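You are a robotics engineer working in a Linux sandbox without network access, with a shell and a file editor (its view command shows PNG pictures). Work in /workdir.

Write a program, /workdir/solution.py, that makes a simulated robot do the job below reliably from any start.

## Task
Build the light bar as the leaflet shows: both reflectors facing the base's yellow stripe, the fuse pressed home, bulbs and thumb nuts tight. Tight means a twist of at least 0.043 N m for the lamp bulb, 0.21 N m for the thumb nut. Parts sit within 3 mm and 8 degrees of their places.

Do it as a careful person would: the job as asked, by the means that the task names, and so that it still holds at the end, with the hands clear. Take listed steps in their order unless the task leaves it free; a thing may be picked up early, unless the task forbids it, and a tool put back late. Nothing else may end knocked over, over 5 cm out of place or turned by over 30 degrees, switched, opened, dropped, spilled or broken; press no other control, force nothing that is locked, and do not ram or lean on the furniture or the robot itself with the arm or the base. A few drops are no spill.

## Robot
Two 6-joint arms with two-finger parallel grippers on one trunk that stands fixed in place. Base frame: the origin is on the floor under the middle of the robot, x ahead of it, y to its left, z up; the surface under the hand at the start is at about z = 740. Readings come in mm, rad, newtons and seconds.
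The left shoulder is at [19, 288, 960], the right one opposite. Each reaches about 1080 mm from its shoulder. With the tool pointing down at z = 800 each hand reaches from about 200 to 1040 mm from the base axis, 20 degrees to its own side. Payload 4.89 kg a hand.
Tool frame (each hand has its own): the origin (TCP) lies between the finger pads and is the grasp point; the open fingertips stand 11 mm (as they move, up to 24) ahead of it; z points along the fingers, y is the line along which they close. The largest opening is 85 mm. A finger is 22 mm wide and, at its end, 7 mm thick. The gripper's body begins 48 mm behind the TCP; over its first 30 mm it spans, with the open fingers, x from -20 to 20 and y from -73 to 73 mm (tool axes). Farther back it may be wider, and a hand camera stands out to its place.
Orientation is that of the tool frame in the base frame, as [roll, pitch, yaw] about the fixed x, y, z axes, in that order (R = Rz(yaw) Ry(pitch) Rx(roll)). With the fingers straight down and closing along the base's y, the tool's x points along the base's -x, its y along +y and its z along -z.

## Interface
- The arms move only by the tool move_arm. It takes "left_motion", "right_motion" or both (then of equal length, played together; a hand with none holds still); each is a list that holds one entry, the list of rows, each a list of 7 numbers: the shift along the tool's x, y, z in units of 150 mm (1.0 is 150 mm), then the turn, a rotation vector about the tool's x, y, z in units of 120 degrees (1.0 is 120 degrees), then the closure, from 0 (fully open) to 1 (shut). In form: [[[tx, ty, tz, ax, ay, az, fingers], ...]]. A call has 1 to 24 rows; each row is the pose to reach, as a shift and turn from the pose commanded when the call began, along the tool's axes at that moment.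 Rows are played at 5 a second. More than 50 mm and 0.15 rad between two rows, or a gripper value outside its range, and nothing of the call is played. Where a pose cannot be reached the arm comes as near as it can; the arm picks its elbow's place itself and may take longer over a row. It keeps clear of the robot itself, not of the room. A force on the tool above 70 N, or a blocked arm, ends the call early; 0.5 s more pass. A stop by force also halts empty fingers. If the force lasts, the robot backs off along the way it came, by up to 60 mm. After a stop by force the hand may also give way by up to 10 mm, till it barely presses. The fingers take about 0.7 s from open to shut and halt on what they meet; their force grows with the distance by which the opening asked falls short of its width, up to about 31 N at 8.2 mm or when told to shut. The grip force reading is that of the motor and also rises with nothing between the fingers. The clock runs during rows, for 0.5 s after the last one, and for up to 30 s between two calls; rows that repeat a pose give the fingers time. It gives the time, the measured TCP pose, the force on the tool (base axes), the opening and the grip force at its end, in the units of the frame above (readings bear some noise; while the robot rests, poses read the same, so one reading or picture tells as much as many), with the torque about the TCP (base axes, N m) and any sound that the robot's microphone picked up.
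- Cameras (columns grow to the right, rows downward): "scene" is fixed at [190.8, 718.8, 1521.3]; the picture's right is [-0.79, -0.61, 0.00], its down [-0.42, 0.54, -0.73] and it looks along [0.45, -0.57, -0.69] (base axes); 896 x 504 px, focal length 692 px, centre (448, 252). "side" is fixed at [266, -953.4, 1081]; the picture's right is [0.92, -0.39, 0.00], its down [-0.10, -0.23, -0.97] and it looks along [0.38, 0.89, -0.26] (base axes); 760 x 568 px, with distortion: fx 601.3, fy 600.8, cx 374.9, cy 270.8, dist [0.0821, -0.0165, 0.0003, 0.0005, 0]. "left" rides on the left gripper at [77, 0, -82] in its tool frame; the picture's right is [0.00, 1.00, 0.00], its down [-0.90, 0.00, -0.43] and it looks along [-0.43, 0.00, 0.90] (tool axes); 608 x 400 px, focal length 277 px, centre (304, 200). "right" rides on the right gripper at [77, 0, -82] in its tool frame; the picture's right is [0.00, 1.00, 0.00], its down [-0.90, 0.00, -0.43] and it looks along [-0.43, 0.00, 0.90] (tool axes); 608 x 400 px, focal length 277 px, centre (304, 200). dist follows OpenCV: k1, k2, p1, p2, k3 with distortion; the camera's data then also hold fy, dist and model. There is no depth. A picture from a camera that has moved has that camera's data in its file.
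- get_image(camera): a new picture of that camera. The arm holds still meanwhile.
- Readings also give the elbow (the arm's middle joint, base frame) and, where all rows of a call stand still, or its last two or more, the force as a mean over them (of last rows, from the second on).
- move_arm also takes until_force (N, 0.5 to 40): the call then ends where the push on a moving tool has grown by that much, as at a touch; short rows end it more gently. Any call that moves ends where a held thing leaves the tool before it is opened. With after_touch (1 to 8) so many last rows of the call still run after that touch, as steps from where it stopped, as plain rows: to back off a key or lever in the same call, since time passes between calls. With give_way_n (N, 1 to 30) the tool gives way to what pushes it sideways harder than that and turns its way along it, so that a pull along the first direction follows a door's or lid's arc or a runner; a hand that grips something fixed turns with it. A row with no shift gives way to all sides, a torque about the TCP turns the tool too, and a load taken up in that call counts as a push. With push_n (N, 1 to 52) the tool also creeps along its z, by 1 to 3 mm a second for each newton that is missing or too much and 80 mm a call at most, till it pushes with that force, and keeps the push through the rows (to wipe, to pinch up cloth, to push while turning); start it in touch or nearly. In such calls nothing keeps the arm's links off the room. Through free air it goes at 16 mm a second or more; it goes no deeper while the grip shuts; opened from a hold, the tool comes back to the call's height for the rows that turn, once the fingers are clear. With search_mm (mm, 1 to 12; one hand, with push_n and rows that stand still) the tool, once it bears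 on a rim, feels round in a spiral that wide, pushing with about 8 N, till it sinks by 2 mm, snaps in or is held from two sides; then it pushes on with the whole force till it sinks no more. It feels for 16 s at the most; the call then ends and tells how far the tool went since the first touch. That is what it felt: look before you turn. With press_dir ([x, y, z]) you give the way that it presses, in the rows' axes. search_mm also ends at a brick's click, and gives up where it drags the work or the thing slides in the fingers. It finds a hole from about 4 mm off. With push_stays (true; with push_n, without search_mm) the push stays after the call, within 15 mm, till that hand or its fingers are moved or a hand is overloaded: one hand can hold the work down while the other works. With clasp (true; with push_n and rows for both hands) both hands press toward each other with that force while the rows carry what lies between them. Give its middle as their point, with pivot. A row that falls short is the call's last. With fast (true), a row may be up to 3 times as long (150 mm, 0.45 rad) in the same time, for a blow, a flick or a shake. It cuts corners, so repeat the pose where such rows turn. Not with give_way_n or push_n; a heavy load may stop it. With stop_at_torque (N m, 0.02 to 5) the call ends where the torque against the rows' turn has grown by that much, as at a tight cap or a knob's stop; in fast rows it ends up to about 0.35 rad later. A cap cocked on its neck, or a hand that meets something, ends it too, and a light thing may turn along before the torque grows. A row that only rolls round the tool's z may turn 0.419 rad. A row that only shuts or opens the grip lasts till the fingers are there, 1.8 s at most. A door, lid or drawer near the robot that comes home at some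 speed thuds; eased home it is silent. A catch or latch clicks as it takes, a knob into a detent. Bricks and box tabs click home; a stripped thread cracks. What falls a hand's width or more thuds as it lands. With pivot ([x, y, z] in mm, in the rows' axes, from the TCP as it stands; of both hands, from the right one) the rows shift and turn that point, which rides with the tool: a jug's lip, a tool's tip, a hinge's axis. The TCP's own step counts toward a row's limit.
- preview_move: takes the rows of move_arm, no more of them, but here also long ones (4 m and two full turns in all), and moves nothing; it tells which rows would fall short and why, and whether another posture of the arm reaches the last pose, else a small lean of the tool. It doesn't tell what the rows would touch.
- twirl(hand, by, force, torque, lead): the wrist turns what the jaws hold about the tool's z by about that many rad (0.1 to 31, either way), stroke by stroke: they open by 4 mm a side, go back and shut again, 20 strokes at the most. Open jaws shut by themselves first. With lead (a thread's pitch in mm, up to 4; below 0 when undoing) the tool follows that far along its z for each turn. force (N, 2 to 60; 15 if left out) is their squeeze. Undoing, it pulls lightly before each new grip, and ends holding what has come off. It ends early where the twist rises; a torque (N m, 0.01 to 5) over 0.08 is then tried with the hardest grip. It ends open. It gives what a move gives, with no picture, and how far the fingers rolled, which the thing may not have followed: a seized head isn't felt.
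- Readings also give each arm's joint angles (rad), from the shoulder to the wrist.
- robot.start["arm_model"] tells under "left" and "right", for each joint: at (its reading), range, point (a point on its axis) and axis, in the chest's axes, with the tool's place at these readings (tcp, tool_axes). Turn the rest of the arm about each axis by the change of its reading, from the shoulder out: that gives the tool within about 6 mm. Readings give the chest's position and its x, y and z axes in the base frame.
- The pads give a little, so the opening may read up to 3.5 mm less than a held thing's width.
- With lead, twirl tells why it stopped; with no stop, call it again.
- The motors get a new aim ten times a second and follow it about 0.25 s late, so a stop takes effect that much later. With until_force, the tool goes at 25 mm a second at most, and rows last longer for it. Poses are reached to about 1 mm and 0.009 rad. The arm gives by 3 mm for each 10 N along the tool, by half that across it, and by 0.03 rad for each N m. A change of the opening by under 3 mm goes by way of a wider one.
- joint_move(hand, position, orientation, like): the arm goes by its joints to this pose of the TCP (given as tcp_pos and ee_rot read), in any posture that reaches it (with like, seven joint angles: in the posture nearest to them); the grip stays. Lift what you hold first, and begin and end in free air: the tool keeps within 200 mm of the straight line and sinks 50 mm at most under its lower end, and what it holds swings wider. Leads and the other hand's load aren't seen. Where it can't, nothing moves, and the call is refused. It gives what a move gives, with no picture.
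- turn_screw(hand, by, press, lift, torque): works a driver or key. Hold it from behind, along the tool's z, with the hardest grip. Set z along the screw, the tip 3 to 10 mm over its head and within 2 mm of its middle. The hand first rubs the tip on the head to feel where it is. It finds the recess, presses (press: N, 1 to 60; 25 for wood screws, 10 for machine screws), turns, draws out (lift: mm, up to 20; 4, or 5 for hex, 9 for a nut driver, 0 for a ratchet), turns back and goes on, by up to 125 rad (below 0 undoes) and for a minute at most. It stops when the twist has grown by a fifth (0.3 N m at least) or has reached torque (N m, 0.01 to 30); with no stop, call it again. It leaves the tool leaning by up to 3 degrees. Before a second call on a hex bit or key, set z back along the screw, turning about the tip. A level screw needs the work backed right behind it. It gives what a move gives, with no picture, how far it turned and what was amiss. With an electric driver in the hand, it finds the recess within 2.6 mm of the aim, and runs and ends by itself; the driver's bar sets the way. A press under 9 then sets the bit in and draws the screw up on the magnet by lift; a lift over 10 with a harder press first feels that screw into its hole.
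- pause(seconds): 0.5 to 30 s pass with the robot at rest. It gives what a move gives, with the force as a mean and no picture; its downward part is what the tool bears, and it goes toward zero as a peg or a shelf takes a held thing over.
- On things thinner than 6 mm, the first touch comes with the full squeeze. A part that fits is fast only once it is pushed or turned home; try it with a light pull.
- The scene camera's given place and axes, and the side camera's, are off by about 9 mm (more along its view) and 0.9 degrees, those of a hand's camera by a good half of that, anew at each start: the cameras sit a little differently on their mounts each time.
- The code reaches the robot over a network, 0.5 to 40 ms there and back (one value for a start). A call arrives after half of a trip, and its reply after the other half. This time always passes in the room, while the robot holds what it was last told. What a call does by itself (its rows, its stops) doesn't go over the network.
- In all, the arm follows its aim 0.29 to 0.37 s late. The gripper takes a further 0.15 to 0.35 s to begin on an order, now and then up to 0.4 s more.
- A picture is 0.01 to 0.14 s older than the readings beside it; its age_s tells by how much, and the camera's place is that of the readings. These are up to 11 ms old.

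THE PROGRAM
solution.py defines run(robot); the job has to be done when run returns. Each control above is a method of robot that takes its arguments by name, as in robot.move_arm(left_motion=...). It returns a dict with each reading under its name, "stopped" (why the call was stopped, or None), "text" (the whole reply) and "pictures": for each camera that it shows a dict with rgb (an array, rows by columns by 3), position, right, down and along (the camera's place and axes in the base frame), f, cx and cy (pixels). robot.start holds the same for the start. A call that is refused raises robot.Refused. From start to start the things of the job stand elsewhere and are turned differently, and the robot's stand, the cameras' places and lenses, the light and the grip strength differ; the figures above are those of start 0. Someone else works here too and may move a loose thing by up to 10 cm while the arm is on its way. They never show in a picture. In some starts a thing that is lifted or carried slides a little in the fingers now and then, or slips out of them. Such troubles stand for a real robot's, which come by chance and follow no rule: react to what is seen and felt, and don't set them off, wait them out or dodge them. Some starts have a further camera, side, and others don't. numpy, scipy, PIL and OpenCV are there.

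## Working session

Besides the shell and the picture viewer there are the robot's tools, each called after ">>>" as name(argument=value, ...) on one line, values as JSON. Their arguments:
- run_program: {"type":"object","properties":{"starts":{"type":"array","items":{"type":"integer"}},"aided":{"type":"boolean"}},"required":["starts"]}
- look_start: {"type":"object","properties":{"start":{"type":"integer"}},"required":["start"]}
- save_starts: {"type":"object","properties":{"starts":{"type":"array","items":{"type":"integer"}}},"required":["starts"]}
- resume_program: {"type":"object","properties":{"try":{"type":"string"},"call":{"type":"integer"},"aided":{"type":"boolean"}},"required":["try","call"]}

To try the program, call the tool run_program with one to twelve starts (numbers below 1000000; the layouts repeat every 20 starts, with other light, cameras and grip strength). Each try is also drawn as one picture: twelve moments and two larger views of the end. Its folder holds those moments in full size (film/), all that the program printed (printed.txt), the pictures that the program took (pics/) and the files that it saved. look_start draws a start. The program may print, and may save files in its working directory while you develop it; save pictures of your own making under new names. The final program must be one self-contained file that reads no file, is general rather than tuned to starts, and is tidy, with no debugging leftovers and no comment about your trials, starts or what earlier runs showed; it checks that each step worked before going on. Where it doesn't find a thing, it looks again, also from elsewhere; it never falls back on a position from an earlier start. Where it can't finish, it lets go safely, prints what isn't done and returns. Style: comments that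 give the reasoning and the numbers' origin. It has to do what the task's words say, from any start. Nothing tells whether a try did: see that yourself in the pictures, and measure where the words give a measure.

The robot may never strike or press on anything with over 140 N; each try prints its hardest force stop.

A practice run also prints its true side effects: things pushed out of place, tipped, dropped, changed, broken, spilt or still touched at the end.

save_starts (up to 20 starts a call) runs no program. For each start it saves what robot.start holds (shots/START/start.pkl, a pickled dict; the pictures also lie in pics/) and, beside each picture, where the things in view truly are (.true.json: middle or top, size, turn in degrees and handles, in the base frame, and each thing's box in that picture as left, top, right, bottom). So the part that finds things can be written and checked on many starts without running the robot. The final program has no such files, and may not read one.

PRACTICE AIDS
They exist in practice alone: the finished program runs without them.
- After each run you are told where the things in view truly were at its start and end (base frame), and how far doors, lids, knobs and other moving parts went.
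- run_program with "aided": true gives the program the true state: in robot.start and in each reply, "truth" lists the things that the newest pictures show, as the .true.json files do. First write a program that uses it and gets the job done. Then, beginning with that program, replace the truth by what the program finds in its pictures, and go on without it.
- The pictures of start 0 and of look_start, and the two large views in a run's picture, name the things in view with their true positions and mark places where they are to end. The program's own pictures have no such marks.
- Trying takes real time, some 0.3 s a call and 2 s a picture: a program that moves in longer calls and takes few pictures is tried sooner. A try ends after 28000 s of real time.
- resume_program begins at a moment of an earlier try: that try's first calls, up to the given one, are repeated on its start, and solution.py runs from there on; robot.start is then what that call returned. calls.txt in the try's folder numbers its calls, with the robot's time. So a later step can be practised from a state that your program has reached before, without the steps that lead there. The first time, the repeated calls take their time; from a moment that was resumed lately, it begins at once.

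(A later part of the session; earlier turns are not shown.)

```bash
cd /workdir/src; cat a_geom.py b_shape.py c_hand.py d_parts.py
```

```text
import itertools
import re
from collections import namedtuple
from contextlib import suppress
from functools import cache, cached_property

import cv2
import numpy as np
from scipy.spatial.transform import Rotation

# ---------------------------------------------------------------------------
# Poses: 4 x 4 matrices, in mm and rad
# ---------------------------------------------------------------------------

deg = np.radians
norm = np.linalg.norm
EYE = np.eye(4)


def unit(v):
    return v / np.maximum(norm(v, axis=-1, keepdims=True), 1e-9)


def cross(a, b):
    """Of two single vectors; many times faster than numpy's."""
    return np.array([a[1] * b[2] - a[2] * b[1], a[2] * b[0] - a[0] * b[2], a[0] * b[1] - a[1] * b[0]])


def pose(rot=None, at=(0, 0, 0)):
    T = np.eye(4)
    if rot is not None:
        T[:3, :3] = rot
    T[:3, 3] = at
    return T


def shift(x=0.0, y=0.0, z=0.0):
    return pose(at=(x, y, z))


def turn(x=0.0, y=0.0, z=0.0):
    """The pose that turns by the rotation vector (x, y, z)."""
    return pose(cv2.Rodrigues(np.array([x, y, z], float))[0])


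def inv(T):
    return pose(T[:3, :3].T, -T[:3, :3].T @ T[:3, 3])


def apply(T, points):
    return np.asarray(points, float) @ T[:3, :3].T + T[:3, 3]


def rotvec(T):
    return Rotation.from_matrix(T[:3, :3]).as_rotvec()


def yaw_of(T):
    return np.arctan2(T[1, 0], T[0, 0])


def tilt_of(T):
    return np.arccos(np.clip(T[2, 2], -1, 1))


def wrap(angle, period=2 * np.pi):
    return (angle + period / 2) % period - period / 2


def about(point, T):
    """T carried out about a point instead of the origin."""
    return shift(*point) @ T @ shift(*-np.asarray(point, float))


def gap(A, B):
    """Distance and angle between two poses."""
    cosine = (np.sum(A[:3, :3] * B[:3, :3]) - 1) / 2
    return norm(A[:3, 3] - B[:3, 3]), np.arccos(np.clip(cosine, -1, 1))


def at_height(T, z):
    return shift(z=z - T[2, 3]) @ T


# ---------------------------------------------------------------------------
# Shapes: solids whose edges are sought in the pictures
# ---------------------------------------------------------------------------

# A solid is a stack of closed rings joined by quads; a hole is one taken away.
# Its weight tells how much its edges count in a fit.
Solid = namedtuple("Solid", "rings colour hole weight")


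def circle(r, n=24):
    a = np.arange(n) * 2 * np.pi / n
    # The corners stand a little out, so that the outline is right on average.
    return np.c_[np.cos(a), np.sin(a)] * np.reshape(r, (-1, 1)) * (1 + (np.pi / n) ** 2 / 3)


def rect(w, h, r=0.0):
    """A rectangle about the origin, with corners rounded by r."""
    corners = np.array([[1, 1], [-1, 1], [-1, -1], [1, -1]]) * [w / 2 - r, h / 2 - r]
    if not r:
        return corners
    a = (np.arange(4)[:, None] + np.linspace(0, 1, 5)) * np.pi / 2
    return (corners[:, None] + r * np.stack([np.cos(a), np.sin(a)], -1)).reshape(-1, 2)


def loft(sections, colour, at=EYE, hole=False, weight=1.0):
    """A solid through (outline, z) sections, from the bottom up."""
    rings = [apply(at, np.c_[outline, np.full(len(outline), z)]) for outline, z in sections]
    return Solid(np.array(rings), colour, hole, weight)


def prism(outline, z0, z1, colour, **options):
    return loft([(outline, z0), (outline, z1)], colour, **options)


def lathe(profile, colour, n=24, **options):
    return loft([(circle(r, n), z) for r, z in profile], colour, **options)


def faces(solid):
    """The triangles of a solid's wall, and those of its two caps, all turned outward."""
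    here, ahead = solid.rings, np.roll(solid.rings, -1, 1)
    wall = np.concatenate([np.stack(corners, 2).reshape(-1, 3, 3) for corners in
                           ((here[:-1], ahead[:-1], ahead[1:]), (here[:-1], ahead[1:], here[1:]))])
    hub = np.broadcast_to(here.mean(1, keepdims=True), here.shape)
    return wall, np.concatenate([np.stack([hub[0], ahead[0], here[0]], 1), np.stack([hub[-1], here[-1], ahead[-1]], 1)])


def areas(triangles):
    """Each triangle's normal, as long as its area."""
    return np.cross(triangles[:, 1] - triangles[:, 0], triangles[:, 2] - triangles[:, 0]) / 2


class Shape:
    """Points along the edges and on the skin of some solids, and the triangles that can hide them."""

    CREASE = np.cos(deg(50))  # flatter edges show only where they form the outline

    def __init__(self, solids, spacing=1.5):
        self.solids, self.colours = solids, np.array([solid.colour for solid in solids])
        edges, triangles, signs = [], [], []
        for number, solid in enumerate(solids):
            here, ahead = solid.rings, np.roll(solid.rings, -1, 1)
            sense = -1 if solid.hole else 1
            sides = sense * unit(np.cross(ahead[:-1] - here[:-1], here[1:] - here[:-1]))
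            axis = unit(np.cross(here[0], ahead[0]).sum(0))
            cap = np.broadcast_to(axis, here[:1].shape)
            bands = np.concatenate([-cap, sides, cap])
            for group in ((here, ahead, bands[:-1], bands[1:]),
                          (here[:-1], here[1:], sides, np.roll(sides, 1, 1))):
                rows = np.concatenate(group, -1).reshape(-1, 12)
                edges.append(np.c_[rows, np.tile([solid.weight, number], (len(rows), 1))])
            # Caps are fans of signed triangles: dents and holes then count against the rest.
            wall, caps = faces(solid)
            triangles += [wall, caps]
            signs += [np.ones(len(wall)), sense * np.sign(areas(caps) @ axis) * np.repeat([-1, 1], len(caps) // 2)]
        self.owner = np.repeat(np.arange(len(signs)) // 2, [len(s) for s in signs])
        self.whole = np.concatenate([np.full(len(s), s.min() > 0) for s in signs])
        self.triangles, self.signs = np.concatenate(triangles), np.concatenate(signs)

        edges = np.concatenate(edges)
        length = norm(edges[:, 3:6] - edges[:, :3], axis=1)
        counts = np.maximum(1, np.round(length / spacing)).astype(int)
        part = np.concatenate([(np.arange(n) + 0.5) / n for n in counts])[:, None]
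        self.length = np.repeat(length / counts, counts)
        edges = np.repeat(edges, counts, 0)
        self.points = edges[:, :3] * (1 - part) + edges[:, 3:6] * part
        self.tangents = unit(edges[:, 3:6] - edges[:, :3])
        self.normals = edges[:, 6:9], edges[:, 9:12]
        self.crease = np.sum(self.normals[0] * self.normals[1], 1) < self.CREASE
        self.weight, self.solid = edges[:, 12], edges[:, 13].astype(int)
        self.corners = np.concatenate([s.rings.reshape(-1, 3) for s in solids if not s.hole])
        self.middle = (self.corners.min(0) + self.corners.max(0)) / 2
        self.radius = norm(self.corners - self.middle, axis=1).max()

    @cached_property
    def skin(self):
        """Points strewn over the surface, one to 2.5 mm^2 in no order, with their normals and solids."""
        random = np.random.default_rng(0)
        normals = areas(self.triangles)
        size = norm(normals, axis=1) * self.whole
        pick = random.choice(len(size), int(size.sum() / 2.5), p=size / size.sum())
        points = np.einsum("nk,nki->ni", random.dirichlet((1, 1, 1), len(pick)), self.triangles[pick])
        normals, owner, keep = unit(normals[pick]), self.owner[pick], np.ones(len(pick), bool)
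        for number, solid in enumerate(self.solids):
            if solid.hole:  # a hole runs along z through the solids that are listed before it
                normals[owner == number] *= -1
                ring = solid.rings[-1, :, :2]
                inward = (np.roll(ring, -1, 0) - ring)[:, ::-1] * [-1, 1]
                keep &= (owner >= number) | np.any(points[:, :2] @ inward.T < np.sum(ring * inward, 1), 1)
        return points[keep], normals[keep], owner[keep]

    @cached_property
    def cloud(self):
        return np.concatenate([self.points, self.skin[0]])

    def facing(self, eye):
        """The edge points that would show from an eye if nothing stood before them."""
        first, second = (np.sum(n * (eye - self.points), 1) > 0 for n in self.normals)
        return np.flatnonzero(((first != second) | (self.crease & first)) & (self.weight > 0))

    def hides(self, eye, points):
        """Which points lie behind this shape, seen from an eye; all in the shape's frame."""
        hidden = np.zeros(len(points), bool)
        rays = points - eye
        reach = norm(rays, axis=1)
        rays = rays / reach[:, None]
        centre = self.middle - eye
        near = np.flatnonzero((centre @ centre - (rays @ centre) ** 2 < self.radius ** 2)
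                              & (reach > norm(centre) - self.radius))
        if not len(near):
            return hidden
        a, b, c = (self.triangles - eye).transpose(1, 0, 2)
        walls = np.cross([a, b, c], [b, c, a])
        volume = np.sum(a * walls[1], 1)
        walls = (walls * np.sign(volume)[:, None]).transpose(0, 2, 1)
        for chunk in np.array_split(near, len(near) // 100 + 1):
            u, v, w = rays[chunk] @ walls
            # A face must stand 0.4 mm before a point, so that no edge hides itself.
            hits = (u > 0) & (v > 0) & (w > 0) & (abs(volume) < (u + v + w) * (reach[chunk, None] - 0.4))
            hidden[chunk] = hits @ self.signs > 0.5
        return hidden


# ---------------------------------------------------------------------------
# The hand's build, in the tool frame (data sheet, and measured in pictures)
# ---------------------------------------------------------------------------

OPEN = 85.0
DOWN = pose(np.diag([-1.0, 1, -1]))
# The hand camera's nominal mount; its axes are the picture's right, down and along.
MOUNT = pose(Rotation.from_matrix([[0, -0.9032, -0.4293], [1, 0, 0], [0, -0.4293, 0.9032]]).as_matrix(), (77, 0, -82))


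def tool_pose(at, yaw=0.0, lean=0.0, sway=0.0):
    """The tool pointing down; lean tips the fingers away from the camera's side, sway across."""
    return shift(*at) @ turn(z=yaw) @ turn(y=-lean) @ turn(x=sway) @ DOWN


def tip_of(width):
    """How far the fingertips stand ahead of the TCP: they swing on links 57 mm long."""
    return 24.2 - 57.15 * (1 - np.sqrt(1 - (width / 114.3 - 0.094) ** 2))


def block(x, y, z):
    """A box between the given limits."""
    return prism(rect(np.ptp(x), np.ptp(y)) + [np.mean(x), np.mean(y)], *z, "black")


def finger_solids(width):
    """For each finger: its pad, its shank, its knuckle and the links behind that."""
    tip, face = tip_of(width), width / 2
    solids = []
    for side in (-1, 1):
        def section(x, y0, y1, z):
            return rect(2 * x, y1 - y0) + [0, side * (y0 + y1) / 2], z
        solids += [loft(sections, "black") for sections in (
            [section(11, face, face + 7, tip - 38), section(11, face, face + 7, tip)],
            [section(8, face, face + 13, tip - 38), section(8, face, face + 12, tip - 6)],
            [section(14, face, face + 31, tip - 44), section(14, face, face + 17, tip - 36)],
            [section(20, 5, 70, -92), section(20, face, 66 + width / 12, tip - 66),
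             section(20, face, face + 33, tip - 44)])]
    return solids


@cache
def hand_cloud(width):
    """Points on the hand at an opening, 5 mm apart: too close for a stud to pass between."""
    solids = finger_solids(width) + [
        block((-20, 20), (-40, 40), (-80, -48)), block((-32, 32), (-42, 42), (-104, -78)),
        prism(circle(42, 12), -190, -98, "black"),
        block((-56, -28), (-22, 22), (-122, -82)), block((30, 98), (-22, 22), (-125, -78))]
    points = Shape(solids, 3.0).cloud
    return points[np.unique(np.round(points / 5), axis=0, return_index=True)[1]]


# ---------------------------------------------------------------------------
# The parts, measured in close pictures. Each stands upright on its origin.
# The base's x runs along the bar, and its yellow stripe is on the -y side.
# ---------------------------------------------------------------------------

FLOOR, RIM, ROOF = 14.0, 19.1, 108.0  # heights of the base's floor and rim, and of the domes on it
POST_X, POST_TOP = 105.0, 49.5
STUD_Y, STUD_TOP = 40.0, 124.7
SOCKET, SOCKET_TOP = shift(-50, -42), 24.0
CRADLE_X, CRADLE_Y, CRADLE_BED, CRADLE_TOP = 71.5, 42.5, 19.5, 23.5
DIAGONAL, HALF = turn(z=np.pi / 4), turn(z=np.pi)
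ALONG_Y = turn(x=-np.pi / 2)  # lays a solid's axis along y
ALONG_X = turn(z=np.pi / 2) @ turn(x=np.pi / 2)  # lays it along x, with its outline in y and z
BOTH = (-1, 1)


def tube(outer, inner, z0, z1, colour, **options):
    return [prism(outer, z0, z1, colour, **options), prism(inner, z0, z1, colour, hole=True, **options)]


def hood(width, top, radius, foot=0.0):
    """An outline with two rounded shoulders."""
    return np.r_[[[width / 2, foot]], rect(width, 2 * top, radius)[:10], [[-width / 2, foot]]]


def base_solids():
    # The rim's and the cradles' rounded edges show as several lines, so they count for little.
    solids = [prism(rect(355, 143), 0, RIM, "black"),
              prism(rect(345.6, 133.6), FLOOR, RIM, "black", hole=True, weight=0.2),
              prism(rect(345, 133), 1, FLOOR, "black", weight=0),
              prism(rect(19, 19), FLOOR, 25.5, "black", at=DIAGONAL),
              *tube(rect(31, 12.8), rect(23, 4.7), FLOOR, SOCKET_TOP, "white", at=SOCKET, weight=2)]
    for side in BOTH:
        solids += tube(circle(10.4), circle(8), FLOOR, POST_TOP, "black", at=shift(side * POST_X), weight=2)
        solids += tube(rect(30.3, 36.2), rect(26.2, 32.1), FLOOR, CRADLE_TOP, "black",
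                       at=shift(side * CRADLE_X, CRADLE_Y), weight=0.4)
        solids += [lathe([(2.9, FLOOR), (2.9, STUD_TOP - 2), (2, STUD_TOP)], "steel", 12, at=shift(y=side * STUD_Y)),
                   prism(rect(26, 32), FLOOR, CRADLE_BED, "black", at=shift(side * CRADLE_X, CRADLE_Y), weight=0),
                   prism(rect(40.6, 8), FLOOR, RIM, "black", at=shift(y=side * 62), weight=0)]
    return solids


def bush_solids():
    return tube(circle(16.3, 32), circle(11.5, 32), 0, 10, "gold")


def gear_solids():
    # The teeth, 28 mm out, make a ragged edge.
    return [prism(circle(27.4, 32), 0, 10, "white", weight=0.3), prism(circle(11.1), 0, 10, "white", hole=True),
            *(lathe([(1.9, 10), (1.9, 17), (1.1, 18)], "steel", 8, at=shift(side * 20.6), weight=2) for side in BOTH)]


def motor_solids():
    axis = shift(z=9.5) @ ALONG_Y
    return [prism(rect(24, 19, 4.5), 3.5, 27.5, "steel", at=axis), prism(rect(24, 19, 4.5), 27.5, 33.5, "black", at=axis),
            prism(circle(1, 8), -14.7, 3.5, "steel", at=axis, weight=0.3),
            prism(circle(3.8, 12), -33.5, -14.7, "gold", at=axis)]


def bulb_solids():
    return [prism(circle(6.5, 16), 0, 16, "gold"),
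            lathe([(6.5, 16), (9.55, 20), (9.55, 40.5), (8.3, 45), (5.2, 48)], "white", 20)]


def reflector_solids():
    a = deg(np.linspace(-48, 48, 11))
    spokes = np.c_[-np.sin(a), np.cos(a)]
    shell = np.r_[35.1 * spokes, 32.5 * spokes[::-1]] - [0, 15.8]
    return [*tube(rect(54, 34) + [0, 2], circle(11.4), 0, 5, "black"),
            *(prism(circle(3, 10), 0, 5, "black", at=shift(side * 20.6), hole=True) for side in BOTH),
            prism(shell, 5, 60, "steel")]


def fuse_solids():
    # Its edges are rounded, so it looks smaller than it is: 9 mm thick.
    return [prism(rect(28.5, 8.2), 10.1, 28.6, "green"), prism(rect(2, 9), 18, 20, "green", weight=0),
            *(prism(rect(7.8, 1.2), 0, 10.1, "steel", at=shift(side * 7)) for side in BOTH)]


def mirror_solids():
    # Its inside shows only as a dark square.
    return [*tube(rect(26, 26), rect(20.7, 20.7), 0, 70, "chrome"), prism(rect(20.6, 20.6), 1, 69, "dark", weight=0)]


def dome_solids(colour):
    """The closed end is at +x."""
    arch = np.r_[hood(131.2, 93.5, 10.8), hood(126.2, 91, 8.3)[::-1]]
    return [prism(arch, -75, 75, colour, at=ALONG_X),
            prism(hood(131.2, 93.5, 10.8), 72.5, 75.6, colour, at=ALONG_X, weight=0),
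            prism(hood(10.2, 108.4, 2, 93.5), -28.5, 43.6, colour, at=ALONG_X)]


def cover_solids():
    return [prism(rect(56, 140), 85.5, 88, "steel"),
            *(prism(circle(4.5, 16), 85.5, 88, "steel", at=shift(y=side * STUD_Y), hole=True) for side in BOTH),
            *(prism(rect(56, 2.5), 0, 85.5, "steel", at=shift(y=side * 68.75)) for side in BOTH),
            prism(hood(10, 100, 2, 88), -19, 19, "steel", at=ALONG_X)]


def nut_solids():
    # The ten lobes stand 0.6 mm out of this circle and in.
    return [*tube(circle(13.3), circle(3.4, 12), 5.7, 16, "black"), prism(circle(8, 12), 0, 5.7, "black", weight=0)]


def holder_solids():
    """The wooden stand, with a slot that takes the fuse and two cups that take bulbs."""
    return [prism(rect(140, 42.5), 0, 5, "wood"), *tube(rect(34, 15), rect(24.5, 6.3), 5, 15, "wood", at=shift(48.5)),
            *(solid for x in (0, -50) for solid in tube(circle(15.8), circle(7.6, 16), 5, 15, "wood", at=shift(x)))]


def leaflet_solids():
    """Its lower edge lies along y, and it leans back over its foot."""
    return [prism(rect(2, 420) + [1, 0], 0, 297, "white", at=shift(z=5.5) @ turn(y=deg(29.5))),
            prism(rect(200, 420) + [102, 0], 0, 4, "white", weight=0)]


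class Kind:
    """A sort of part. It looks the same after 1 / fold of a turn about z; fold 0 means round."""

    def __init__(self, name, solids, count=1, fold=1, steady=(EYE,), falls=()):
        self.name, self.count, self.fold = name, count, fold
        size = max(np.ptp(solid.rings) for solid in solids)
        self.shape = Shape(solids, 1.5 if size < 80 else 3.0)
        # The ways in which it may be laid down, the best first, and all in which it may be found.
        self.steady = [self.laid(way) for way in steady]
        self.rests = self.steady + [self.laid(way) for way in falls]

    def laid(self, T):
        """Turned by T and resting on the origin."""
        x, y, _ = apply(T, self.shape.middle)
        return shift(-x, -y, -self.bottom(T)) @ T

    def bottom(self, T):
        return apply(T, self.shape.corners)[:, 2].min()

    def top(self, T):
        return apply(T, self.shape.corners)[:, 2].max()


def tipped(*angles, axis="x"):
    return tuple(turn(**{axis: deg(angle)}) for angle in angles)


BASE = Kind("base", base_solids())
LEAFLET = Kind("leaflet", leaflet_solids())
HOLDER = Kind("holder", holder_solids())
BUSH = Kind("bush", bush_solids(), 2, 0)
GEAR = Kind("gear", gear_solids(), 2, 2)
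MOTOR = Kind("motor", motor_solids(), 2, falls=tipped(90, axis="y"))
BULB = Kind("bulb", bulb_solids(), 2, 0, falls=tipped(90))
REFLECTOR = Kind("reflector", reflector_solids(), 2, falls=tipped(-90, 110) + tipped(-90, 90, axis="y"))
FUSE = Kind("fuse", fuse_solids(), 1, 2, tipped(90) + tipped(90, axis="y"), tipped(0, 115, 65, 180))
MIRROR = Kind("mirror", mirror_solids(), 1, 4, falls=tipped(90))
DOME_FALLS = tipped(90) + tipped(-90, 90, axis="y")
RED = Kind("red dome", dome_solids("red"), falls=DOME_FALLS)
AMBER = Kind("amber dome", dome_solids("amber"), falls=DOME_FALLS)
DOMES = RED, AMBER
COVER = Kind("cover", cover_solids(), 1, 2, tipped(0, 90, axis="y"), tipped(90, 170))
NUT = Kind("thumb nut", nut_solids(), 2, 0, tipped(0, 90), tipped(43, 180))
PARTS = RED, AMBER, COVER, GEAR, MOTOR, REFLECTOR, MIRROR, BUSH, BULB, NUT, FUSE
STANDS = {FUSE: [shift(48.5, 0, 5)], BULB: [shift(0, 0, 5), shift(-50, 0, 5)]}  # in the holder's frame
```

```bash
cd /workdir/src; cat e_view.py f_fit.py
```

```text
# ---------------------------------------------------------------------------
# Pictures, and fitting shapes to them
# ---------------------------------------------------------------------------

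# Colours are taken relative to the green bench, which cancels exposure and colour cast.
# Each is one or more ranges of log(red / green), log(green / blue) and log(green).
GLARE = (0.13, 0.25), (-0.2, 0.1), (0.15, 1.0)
COLOURS = {
    "bench": [((-0.05, 0.05), (-0.05, 0.06), (-0.25, 0.35))],
    "black": [((-0.05, 0.27), (-0.17, 0.12), (-4.0, -0.7)), ((0.14, 0.27), (-0.17, -0.05), (-1.0, -0.35))],
    "white": [((0.12, 0.25), (-0.17, 0.1), (-0.15, 1.0))],
    "steel": [((0.12, 0.25), (-0.2, -0.05), (-0.4, 1.0)), ((-0.1, 0.06), (-0.05, 0.06), (-1.3, -0.3))],
    "chrome": [((0.12, 0.32), (-0.2, 0.08), (-0.4, 1.0)), ((-0.1, 0.06), (-0.05, 0.06), (-1.3, -0.15))],
    "dark": [((-0.02, 0.34), (-0.17, 0.12), (-4.0, -0.5))],
    "gold": [((0.12, 0.35), (0.12, 1.2), (-1.0, 1.0)), ((0.35, 0.5), (0.45, 1.0), (-1.2, 0.0)), GLARE],
    "green": [((-1.5, -0.14), (0.14, 1.5), (-2.0, 0.5))],
    "red": [((0.7, 2.0), (-0.15, 0.25), (-2.5, 0.0))],
    "amber": [((0.54, 0.95), (0.35, 2.0), (-1.5, 0.3))],
    "lens": [((0.36, 2.0), (-0.15, 2.0), (-2.5, 0.3))],  # either dome, also where it is seen aslant and looks pale
    "wood": [((0.33, 0.52), (0.15, 0.5), (-1.2, 0.4))],
}
BLEND = 0.06, 0.08, 0.2  # how far beyond its range a colour fades out
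SHADE = 0, 0, 0.8  # how much darker a thing can be in the hand's shadow

Edges = namedtuple("Edges", "points across offset clear span")


def disc(radius):
    span = np.arange(-int(radius), int(radius) + 1)
    return (np.hypot(span, span[:, None]) <= radius).astype(np.uint8)


def likeness(hues, colour):
    """How well hues (last axis as in COLOURS) go with a colour, from 0 to 1."""
    best = 0
    for ranges in COLOURS[colour]:
        beyond = [(abs(hues[..., k] - (low + high) / 2) - (high - low) / 2) / BLEND[k]
                  for k, (low, high) in enumerate(ranges)]
        best = np.maximum(best, np.minimum(1 - np.maximum.reduce(beyond), 1))
    return best


class Mounting:
    """What is known of a hand camera."""

    def __init__(self):
        self.offset = EYE  # how it really sits, as a pose in its nominal frame
        self.slack = 20  # pixels by which the fingers may be off their computed place
        self.bench = np.float32([140, 168, 143])  # the bench's colour when it was last in view


class View:
    """One picture from a hand camera."""

    def __init__(self, picture, mounting, width=OPEN):
        axes = np.array([picture["right"], picture["down"], picture["along"]], float).T
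        self.nominal = pose(Rotation.from_matrix(axes).as_matrix(), picture["position"])
        self.tool = self.nominal @ inv(MOUNT)
        self.mounting, self.width = mounting, width
        self.f = float(picture["f"])
        self.centre = np.array([picture["cx"], picture["cy"]]) - 0.5  # as array indices
        self.rgb = cv2.GaussianBlur(np.ascontiguousarray(picture["rgb"], np.uint8), (0, 0), 0.5)
        some = np.float32(self.rgb[::4, ::4].reshape(-1, 3))
        r, g, b = some.T
        greenish = (g > 1.07 * r) & (g < 1.4 * r) & (g > 1.05 * b) & (g > 90)
        if greenish.mean() > 0.03:
            mounting.bench = np.median(some[greenish], 0)
        self.bench = mounting.bench
        self.mask_hand()

    def mask_hand(self):
        """Make the map that is 0 where the hand's own fingers are in the picture, and along its border."""
        self.free = np.ones(self.rgb.shape[:2], np.uint8)
        for solid in finger_solids(self.width):
            cv2.fillConvexPoly(self.free, self.hull(apply(self.tool, solid.rings.reshape(-1, 3))), 0)
        self.free = np.pad(cv2.erode(self.free, disc(self.mounting.slack))[3:-4, 3:-4], (3, 4))

    @property
    def camera(self):
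        return self.nominal @ self.mounting.offset

    def project(self, points):
        local = apply(inv(self.camera), points)
        return self.centre + self.f * local[..., :2] / np.maximum(local[..., 2:], 1.0)

    def hull(self, points):
        return cv2.convexHull(np.round(self.project(points)).astype(np.int32))

    def cells(self, pixels):
        index = np.clip(np.round(pixels), 0, np.array(self.free.shape[::-1]) - 1).astype(int)
        return index[..., 1], index[..., 0]

    def shows(self, pixels):
        """Which pixels lie in the picture and clear of the hand."""
        return self.free[self.cells(pixels)] > 0

    def sample(self, pixels):
        grid = np.asarray(pixels, np.float32).reshape(len(pixels), -1, 2)
        values = cv2.remap(self.rgb, grid, None, cv2.INTER_CUBIC, borderMode=cv2.BORDER_REPLICATE)
        return np.float32(values).reshape(*np.shape(pixels)[:-1], 3)

    def hues(self, rgb):
        logs = np.log(np.maximum(rgb, 0) / self.bench + 0.04)
        return np.stack([logs[..., 0] - logs[..., 1], logs[..., 1] - logs[..., 2], logs[..., 1]], -1)

    def unhidden(self, points, bodies):
        """The numbers of those points that show in the picture; bodies are pairs of shape and pose."""
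        index = np.flatnonzero(self.shows(self.project(points)))
        eye = self.camera[:3, 3]
        for shape, T in bodies:
            if len(index):
                back = inv(T)
                index = index[~shape.hides(apply(back, eye), apply(back, points[index]))]
        return index

    def visible(self, shape, T, others=()):
        """The edge points that show of a shape at pose T."""
        index = shape.facing(apply(inv(T), self.camera[:3, 3]))
        return index[self.unhidden(apply(T, shape.points[index]), [(shape, T), *others])]

    def seek(self, shape, T, index, reach):
        """Look across the projected edges, up to reach pixels, for a clear change of colour.

        Gives for each point its place, the edge's normal in the picture, the offset found along it,
        how clear the edge is (0 to 1), and how many pixels of edge the point stands for.
        """
        points = apply(T, shape.points[index])
        pixels = self.project(points)
        along = self.project(points + 0.1 * shape.tangents[index] @ T[:3, :3].T) - pixels
        span = np.minimum(norm(along, axis=1) * 10 * shape.length[index], 4.0) * shape.weight[index]
        along = unit(along)
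        normals = [n[index] @ T[:3, :3].T for n in shape.normals]
        inner = np.all([np.sum(n * (self.camera[:3, 3] - points), 1) > 0 for n in normals], 0)
        across = along[:, ::-1] * [-1, 1]
        across[np.sum(across * (self.project(points + 0.1 * sum(normals)) - pixels), 1) < 0] *= -1  # outward

        steps = np.arange(-reach - 1.5, reach + 1.51, 0.5)
        strip = self.sample(pixels[:, None, None] + steps[:, None, None] * across[:, None, None]
                            + np.array([-1.0, 0, 1])[:, None] * along[:, None, None])
        profile, steps = strip.mean(2), steps[3:-3]
        change = norm(profile[:, 3:-1] - profile[:, 1:-3], axis=2)
        lengthwise = norm(strip[:, 3:-3, 2] - strip[:, 3:-3, 0], axis=2) / 2
        before, peak, after = change[:, :-2], change[:, 1:-1], change[:, 2:]
        # Grain gives changes of about 4 grey levels; an edge that runs askew is another thing's.
        clear = peak ** 2 / (peak ** 2 + 10.0 ** 2 + (2.5 * lengthwise) ** 2)
        clear *= (peak >= before) & (peak > after)

        # An outline has the part's colour on its inner side only, any other edge on both sides.
        hues, own = self.hues(profile), np.zeros(profile.shape[:2])
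        colours = shape.colours[shape.solid[index]]
        for colour in set(colours):
            own[colours == colour] = likeness(hues[colours == colour], colour)
        apt = 0.2 + 0.8 * own[:, :-6] * np.where(inner[:, None], own[:, 6:], 1 - 0.6 * own[:, 6:])

        merit = clear * apt * peak ** 0.4 * np.exp(-0.5 * (steps / (0.8 * reach)) ** 2)
        best = np.arange(len(index)), merit.argmax(1)
        bend = np.minimum(before[best] - 2 * peak[best] + after[best], -1e-6)
        offset = steps[best[1]] + np.clip(0.25 * (before[best] - after[best]) / bend, -0.25, 0.25)
        return Edges(points, across, offset, clear[best], span * np.where(inner, 0.5, 1.0))

    def slopes(self, edges):
        """By how many pixels each edge point moves along its normal for each mm in the room."""
        camera = self.camera
        local = apply(inv(camera), edges.points)
        depth = local[:, 2:]
        rate = np.c_[edges.across, -np.sum(edges.across * local[:, :2], 1, keepdims=True) / depth]
        return (rate * self.f / depth) @ camera[:3, :3].T


def trust(edges, reach):
    """Least-squares weights (1 / px^2) for edges found within a reach; outliers count for little."""
    return edges.clear * edges.span / 4 / (1 + (edges.offset / (0.6 * reach)) ** 2) ** 2 / (0.3 * reach) ** 2


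def equations(shape, T, sights, reach):
    """Least-squares terms for a shift and turn of a shape about its middle (base axes),
    followed by those for a shift and turn of the camera on its mount."""
    H, g = np.zeros((12, 12)), np.zeros(12)
    for view, index in sights:
        edges, camera = view.seek(shape, T, index, reach), view.camera
        slopes, weights = view.slopes(edges), trust(edges, reach)
        J = np.c_[slopes, np.cross(edges.points - apply(T, shape.middle), slopes), -slopes @ camera[:3, :3],
                  -np.cross(edges.points - camera[:3, 3], slopes) @ camera[:3, :3]]
        H += J.T @ (J * weights[:, None])
        g += J.T @ (weights * edges.offset)
    return H, g


def sights_of(shape, T, views, others=()):
    """The views that show a shape, each with the edge points that it shows."""
    return [(view, index) for view in views if len(index := view.visible(shape, T, others))]


# How far a fit may take a thing from its guessed pose: mm along, and rad about, x, y and z.
LEVEL = 20, 20, 1e-3, 1e-5, 1e-5, 0.3
LOOSE = 10, 10, 5, 0.2, 0.2, 0.3


def fit(shape, T, views, spread=LEVEL, reaches=(4, 3, 2, 1.5, 1.5), others=(), axes=None):
    """Move a shape onto its edges in the pictures. The spread holds at and along the pose axes."""
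    axes = shift(*apply(T, shape.middle)) if axes is None else axes
    stiffness, moved = np.diag(1 / np.square(spread)), np.zeros(6)
    for number, reach in enumerate(reaches):
        if number % 3 == 0:
            sights = sights_of(shape, T, views, others)
        H, g = equations(shape, T, sights, reach)
        rot, lever = axes[:3, :3], apply(T, shape.middle) - axes[:3, 3]
        B = np.block([[rot, np.cross(rot.T, lever).T], [np.zeros((3, 3)), rot]])
        step = np.linalg.solve(B.T @ H[:6, :6] @ B + stiffness, B.T @ g[:6] - stiffness @ moved)
        moved += step
        T = axes @ shift(*step[:3]) @ turn(*step[3:]) @ inv(axes) @ T
    return T


def edge_match(shape, T, views, others=()):
    """The share of a shape's edges that the pictures show where they should be."""
    found, sought = 0.0, 20.0  # so that a few pixels' worth prove nothing
    for view, index in sights_of(shape, T, views, others):
        pixel = norm(view.camera[:3, 3] - apply(T, shape.middle)) / view.f
        tolerance = max(1.0, 0.7 / pixel)
        edges = view.seek(shape, T, index, round(3 * tolerance) / 2)
        found += np.sum(edges.span * edges.clear / (1 + (edges.offset / tolerance) ** 4))
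        sought += edges.span.sum()
    return found / sought


def edge_span(shape, T, views, others=()):
    """How many pixels' worth of a shape's edges the pictures ought to show."""
    return sum(view.seek(shape, T, index, 1).span.sum() for view, index in sights_of(shape, T, views, others))


def colour_match(shape, T, views, others=(), unseen=0.0):
    """The share of a shape's skin that has its proper colour in the pictures."""
    points, normals, owner = (column[:400] for column in shape.skin)
    found, sought = 10 * unseen, 10.0
    for view in views:
        facing = np.sum(normals * unit(apply(inv(T), view.camera[:3, 3]) - points), 1)
        index = np.flatnonzero(facing > 0.2)
        index = index[view.unhidden(apply(T, points[index]), [(shape, T), *others])]
        for colour in set(shape.colours[owner[index]]):
            some = index[shape.colours[owner[index]] == colour]
            hues = view.hues(view.sample(view.project(apply(T, points[some]))))
            least = 0.6 * (colour == "chrome")  # that takes on any colour around it
            found += facing[some] @ np.maximum(likeness(hues, colour), 0.8 * likeness(hues + SHADE, colour)).clip(least)
            sought += facing[some].sum()
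    return found / sought


def match(shape, T, views, others=()):
    return edge_match(shape, T, views, others) * np.sqrt(colour_match(shape, T, views, others))


def refine(kind, T, views, others=(), leeway=0.0, loose=False):
    """Fit a thing that may be some mm off a guess. Gives its pose, and how well the pictures show it there.

    One picture tells height and tilt poorly, so these are left as guessed. With loose they
    are fitted as well, and taken if they explain the pictures clearly better.
    """
    shape = kind.shape
    if not views:
        return T, 0.0
    pixel = min(norm(view.camera[:3, 3] - apply(T, shape.middle)) / view.f for view in views)
    reaches = 4, 3, 2, 1.5, 1.5
    wide = tuple(reach for reach in (16, 12, 9, 6, 6) if reach < leeway / pixel) + reaches

    def best_of(poses):
        return max(((U, match(shape, U, views, others)) for U in poses), key=lambda pair: pair[1])

    def spun(U):
        """A gear's turn shows only in its two thin pins."""
        if kind is not GEAR:
            return U
        return max((U @ turn(z=angle) for angle in deg(np.arange(-90, 90, 3))),
                   key=lambda V: edge_match(GEAR_PINS, V, views, others))

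    def fitted(spread, starts):
        poses = [fit(shape, U, views, spread, first, others) for U in starts for first in {wide, reaches}]
        return best_of([fit(shape, spun(best_of(poses)[0]), views, spread, (1.5, 1.5), others)])

    best = fitted(LEVEL, [T])
    if loose:
        U, merit = fitted(LOOSE, [T, best[0]])
        if merit - 0.07 > best[1]:
            return U, merit - 0.07
    return best


def right_way_round(kind, T, views, others):
    """A dome's ends differ only in that one is closed, and in that the rib is off centre. Other poses stay as they are."""
    if kind not in DOMES:
        return T
    return max(T, T @ HALF, key=lambda U: edge_match(DOME_RIB, U, views, others)
               + colour_match(DOME_END, U, views, [(kind.shape, T), *others], 0.5))


def refine_held(kind, T, view, others, point):
    """Fit a thing that is pinched at a point. Gives its pose and its match.

    Between the pads it can only slide and swing. One picture hardly tells a slide down from
    one aside, so that is considered only if the thing does not show where it should.
    """
    shape, across = kind.shape, unit(view.tool[:3, 1] * [1, 1, 0])
    axes = pose(np.array([cross(across, EYE[2]), across, EYE[2, :3]]).T, apply(T, point))

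    def fitted(U, spread, reaches):
        U = fit(shape, U, [view], spread, reaches, others, axes)
        return U, match(shape, U, [view], others)

    still, merit = fitted(T, (1, 0.1, 1e-3, 1e-5, 1e-5, 0.01), (3, 2, 1.5, 1.5))
    note("held", kind.name, (inv(axes) @ still @ inv(T) @ axes)[:3, 3], round(merit, 2))
    if merit > 0.4 and alike(kind, still, T, 1.0, deg(2)):
        return still, merit
    starts = (axes @ shift(x, 0, z) @ turn(y=deg(swing)) @ inv(axes) @ T
              for x, z, swing in itertools.product((-3, 0, 3), (0, -4), (-8, 0, 8)))
    slid, better = max((fitted(U, (1, 0.1, 1, 1e-5, 0.04, 0.01), (6, 4, 3, 2, 1.5, 1.5)) for U in starts),
                       key=lambda pair: pair[1] - gap(pair[0], T)[0] / 200)
    note("slid?", (inv(axes) @ slid @ inv(T) @ axes)[:3, 3], np.degrees(rotvec(inv(axes) @ slid @ inv(T) @ axes)), round(better, 2))
    if alike(kind, still, T, 1.0, deg(2)) and better < merit + 0.1:
        return still, merit
    return slid, better


def best_views(shape, T, views, others=(), count=5):
    """Those views that show the most of a shape, and from nearest."""
    points = apply(T, shape.skin[0][:12])
    merits = [len(view.unhidden(points, others)) / norm(view.camera[:3, 3] - points[0]) for view in views]
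    return [views[k] for k in np.argsort(merits)[::-1][:count] if merits[k] > 0]


DOME_END = Shape([prism(rect(80, 40) + [0, 25], 76, 76.1, "lens", at=ALONG_X)])
DOME_RIB = Shape(RED.shape.solids[2:])
GEAR_PINS = Shape(GEAR.shape.solids[2:])
BASE_OUTLINE = Shape([BASE.shape.solids[0], prism(rect(31, 12.8), RIM, SOCKET_TOP, "white", at=SOCKET)], 4.0)


def fit_mounting(views, base):
    """Find how a camera sits on its hand, from its views of the base from all round. Gives the base's pose."""
    mounting = views[0].mounting
    stiffness = np.diag(1 / np.square([10, 10, 1e-3, 1e-6, 1e-6, 0.1, 5, 5, 5, 0.01, 0.01, 0.01]))
    # The base's many inner edges could be mistaken for each other, so the bare outline comes first.
    for shape, reaches in ((BASE_OUTLINE, (20, 14, 10, 7, 5, 3, 2)), (BASE.shape, (2, 1.5, 1.5, 1, 1))):
        for reach in reaches:
            H, g = equations(shape, base, sights_of(shape, base, views), reach)
            step = np.linalg.solve(H + stiffness, g)
            base = shift(*step[:3]) @ about(apply(base, shape.middle), turn(*step[3:6])) @ base
            mounting.offset = mounting.offset @ shift(*step[6:9]) @ turn(*step[9:])
    mounting.slack = 3
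    for view in views:
        view.mask_hand()
    return base


# ---------------------------------------------------------------------------
# Finding things
# ---------------------------------------------------------------------------

BENCH = 740.0


@cache
def stencil(kind, rest):
    """What a lying thing looks like from above: for each colour and height, points with weights.
    They count for it on its upper faces, and against it just outside its outline."""
    shape, T = kind.shape, kind.rests[rest]
    eye = apply(inv(T), [0, 0, 3000])
    points, normals, owner = (column[:6000] for column in shape.skin)
    up = np.flatnonzero(normals @ T[2, :3] > 0.3)
    up = up[~shape.hides(eye, points[up])]
    rim = shape.facing(eye)
    outward = unit((sum(shape.normals)[rim] @ T[:3, :3].T) * [1, 1, 0])
    halo = apply(T, shape.points[rim]) + max(4, shape.radius / 15) * outward
    outside = ~shape.hides(eye, apply(inv(T), halo * [1, 1, 0] - [0, 0, 2])) & ~shape.hides(eye, shape.points[rim])
    places, weights, colours = [apply(T, points[up])], [np.full(len(up), 1 / len(up))], [shape.colours[owner[up]]]
    for colour in sorted(set(colours[0])):  # each sums to nought, so that a plain patch of it scores nothing
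        beside = outside & (shape.colours[shape.solid[rim]] == colour)
        places.append(halo[beside if beside.any() else outside])
        weights.append(np.full(len(places[-1]), -np.mean(colours[0] == colour) / len(places[-1])))
        colours.append(np.full(len(places[-1]), colour))
    places, weights, colours = map(np.concatenate, (places, weights, colours))
    colours[np.isin(colours, ("steel", "chrome"))] = "white"  # from above they mirror the ceiling
    step = 5 if shape.radius < 100 else 15
    levels = np.round(places[:, 2] / step) * step
    groups = {key: (colours == key[0]) & (levels == key[1]) for key in set(zip(colours, levels)) if key[1] < 115}
    return {key: (places[some, :2], weights[some]) for key, some in groups.items() if abs(weights[some]).sum() > 0.004}


class Chart:
    """A patch of the bench, with the colours from several pictures laid over level planes above it.
    At a surface's true height the pictures agree; at other heights they blur."""

    def __init__(self, views, low, high, cell=2.0):
        self.views, self.low, self.cell = views, np.array(low, float), cell
        self.size = tuple(np.ceil((high - self.low) / cell).astype(int))
        self.tints, self.seen, self.layers = {}, {}, {}

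    def laid(self, pictures, height):
        total = np.zeros(self.size[::-1], np.float32)
        plane = np.array([[self.cell, 0, self.low[0]], [0, self.cell, self.low[1]], [0, 0, BENCH + height], [0, 0, 1]])
        for view, picture in zip(self.views, pictures):
            lens = np.array([[view.f, 0, view.centre[0]], [0, view.f, view.centre[1]], [0, 0, 1]])
            total += cv2.warpPerspective(picture, lens @ inv(view.camera)[:3] @ plane, self.size,
                                         flags=cv2.INTER_LINEAR | cv2.WARP_INVERSE_MAP)
        return total / 255

    def layer(self, colour, height):
        if colour not in self.tints:
            self.tints[colour] = [np.uint8(255 * likeness(view.hues(view.rgb), colour)) * view.free
                                  for view in self.views]
        if height not in self.seen:
            self.seen[height] = self.laid([255 * view.free for view in self.views], height)
        if (colour, height) not in self.layers:
            share = self.laid(self.tints[colour], height) / (self.seen[height] + 0.4)
            self.layers[colour, height] = np.uint8(255 * share)
        return self.layers[colour, height] / np.float32(255)

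    def outline(self):
        """The corners of the bench top, as far as it lies in the patch."""
        green = cv2.morphologyEx(np.uint8(self.layer("bench", 0) > 0.4), cv2.MORPH_OPEN, disc(3))
        contour = max(cv2.findContours(green, cv2.RETR_EXTERNAL, cv2.CHAIN_APPROX_SIMPLE)[0], key=cv2.contourArea)
        return np.float32(self.low + self.cell * cv2.convexHull(contour)[:, 0])

    def guesses(self, kind, rests, count, allowed=lambda kind, T: True, ground=0):
        """The likeliest rough poses of a kind of thing, among those that a test allows."""
        half = int(1.1 * kind.shape.radius / self.cell) + 4
        peaks = []
        for rest in rests:
            fold = kind.fold if abs(kind.rests[rest][2, 2]) > 0.999 else 1
            yaws = np.arange(0, 360 / fold, 15 if kind.shape.radius < 60 else 6) if fold else [0]
            for yaw in deg(yaws):
                score = 0
                for (colour, level), (points, weights) in stencil(kind, rest).items():
                    cells = np.round(points @ turn(z=yaw)[:2, :2].T / self.cell).astype(int) + half
                    kernel = np.zeros((2 * half + 1,) * 2, np.float32)
                    np.add.at(kernel, (cells[:, 1], cells[:, 0]), weights)
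                    score += cv2.filter2D(self.layer(colour, level + ground), -1, kernel, borderType=cv2.BORDER_CONSTANT)
                rows, columns = np.nonzero((score > 0.1) & (score == cv2.dilate(score, np.ones((9, 9)))))
                peaks += [(score[row, column], self.low + self.cell * np.array([column, row]), yaw, rest)
                          for row, column in zip(rows, columns)]
        poses = []
        for _, place, yaw, rest in sorted(peaks, key=lambda peak: -peak[0]):
            T = shift(*place, BENCH + ground) @ turn(z=yaw) @ kind.rests[rest]
            if not any(alike(kind, T, U, 12, deg(35)) for U in poses) and allowed(kind, T):
                poses.append(T)
                if len(poses) == count:
                    break
        return poses


class Swarm:
    """Finds a thing that has fallen onto others and may lean any way: it scores many poses roughly, and varies the best."""

    random = np.random.default_rng(0)  # shared, so that a second search tries other poses

    def __init__(self, kind, views, others):
        self.kind, self.views, self.relief = kind, views, Relief(others)
        share = kind.shape.length * kind.shape.weight
        self.index = self.random.choice(len(share), 200, p=share / share.sum())
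        self.skin, self.outward, owner = (column[:80] for column in kind.shape.skin)
        colours, self.paint = np.unique(kind.shape.colours[owner], return_inverse=True)
        self.tints = [np.dstack([likeness(view.hues(view.rgb), colour) for colour in colours]) for view in views]
        for view, tint in zip(views, self.tints):  # bright things all look much alike, so the known ones are dimmed
            known = np.zeros_like(view.free)
            for shape, T in others:
                if shape.colours[0] in ("white", "steel", "chrome"):
                    cv2.fillConvexPoly(known, view.hull(apply(T, shape.corners)), 1)
            tint[known > 0] *= 0.6

    @staticmethod
    def grain(view, blur):
        """For each pixel how clear an edge runs near it, as a complex number with twice the edge's angle."""
        slopes = (cv2.Sobel(view.rgb, cv2.CV_32F, 1, 0) + 1j * cv2.Sobel(view.rgb, cv2.CV_32F, 0, 1)) / 4
        edges = -np.sum(slopes ** 2, 2) / (np.sum(abs(slopes) ** 2, 2) + 20.0 ** 2) * view.free
        edges = blur * (cv2.GaussianBlur(edges.real, (0, 0), blur) + 1j * cv2.GaussianBlur(edges.imag, (0, 0), blur))
        return edges / np.maximum(abs(edges), 1)

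    def score(self, rots, places, grains):
        """Lower poses of the thing's middle till it touches what is beneath. Gives how well they match the pictures."""
        shape, index = self.kind.shape, self.index
        edges, tangents, *normals, skin, outward = (
            np.float32(vectors) @ np.float32(rots).transpose(0, 2, 1) for vectors in
            (shape.points[index] - shape.middle, shape.tangents[index], *(n[index] for n in shape.normals),
             self.skin - shape.middle, self.outward))
        ground = self.relief.maps[0][self.relief.cells((edges + places[:, None]).reshape(-1, 3))]
        places[:, 2] = np.max(ground.reshape(len(rots), -1) - edges[..., 2], 1)
        edges, skin = edges + np.float32(places[:, None]), skin + np.float32(places[:, None])
        found, sought = np.zeros((2, len(rots))), np.full((2, len(rots)), 10.0)
        for view, grain, tint in zip(self.views, grains, self.tints):
            eye, pixels = np.float32(view.camera[:3, 3]), (view.project(edges), view.project(skin))
            first, second = (np.sum(n * (eye - edges), 2) > 0 for n in normals)
            facing = (first != second) | (first & shape.crease[index]), np.sum(outward * (eye - skin), 2) > 0
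            along = unit(view.project(edges + tangents) - pixels[0]) @ [1, -1j]
            values = (grain[view.cells(pixels[0])] * along ** 2).real, tint[(*view.cells(pixels[1]), self.paint)]
            for k in range(2):
                shown = facing[k] & view.shows(pixels[k])
                found[k] += np.sum(shown * values[k], 1)
                sought[k] += shown.sum(1)
        edge, colour = found / sought
        return (edge + 0.1) * (colour + 0.2)

    def guesses(self, seeds, count=4, size=12000):
        """The likeliest poses near the places of some seed poses."""
        kind, random = self.kind, self.random
        leans = Rotation.from_rotvec(random.normal(size=(size, 3)) * random.choice([0.1, 0.3, 3], (size, 1)))
        yaws = Rotation.from_rotvec(random.uniform(0, 2 * np.pi, (size, 1)) * [0, 0, 1])
        rots = (leans * yaws).as_matrix() @ random.choice(kind.rests, size)[:, :3, :3]
        places = random.choice([apply(T, kind.shape.middle) for T in seeds], size)
        places += random.normal(size=(size, 3)) * random.choice([kind.shape.radius / 5, 40], (size, 1))
        for blur, keep, stride in ((6, 400, 0.25), (4, 150, 0.15), (2.5, 60, 0.08), (1.5, 30, 0.04)):
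            grains = [self.grain(view, blur) for view in self.views]
            scores = self.score(rots, places, grains)
            best = np.argsort(-scores)[:keep]
            rots, places, scores = rots[best], places[best], scores[best]
            for _ in range(20):
                turns, steps = random.normal(size=(2, keep, 3)) * stride * random.uniform(0.2, 1, (keep, 1))
                varied = Rotation.from_rotvec(turns).as_matrix() @ rots, places + steps * kind.shape.radius / 2
                merits = self.score(*varied, grains)
                better = merits > scores
                rots[better], places[better], scores[better] = varied[0][better], varied[1][better], merits[better]
        poses = []
        for k in np.argsort(-scores):
            T = pose(rots[k], places[k]) @ shift(*-kind.shape.middle)
            if not any(alike(kind, T, U, 8, deg(20)) for U in poses):
                poses.append(T)
        return poses[:count]


def twins(kind, T, steps=12):
    """The poses that cannot be told from T; for a round thing, so many of them."""
    count = kind.fold or steps
    return [T @ turn(z=2 * np.pi * k / count) for k in range(count)]


def alike(kind, A, B, distance, angle):
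    if norm(apply(A, kind.shape.middle) - apply(B, kind.shape.middle)) > distance:
        return False
    return (min(gap(A, U)[1] for U in twins(kind, B)) if kind.fold else tilt_of(inv(A) @ B)) <= angle
```

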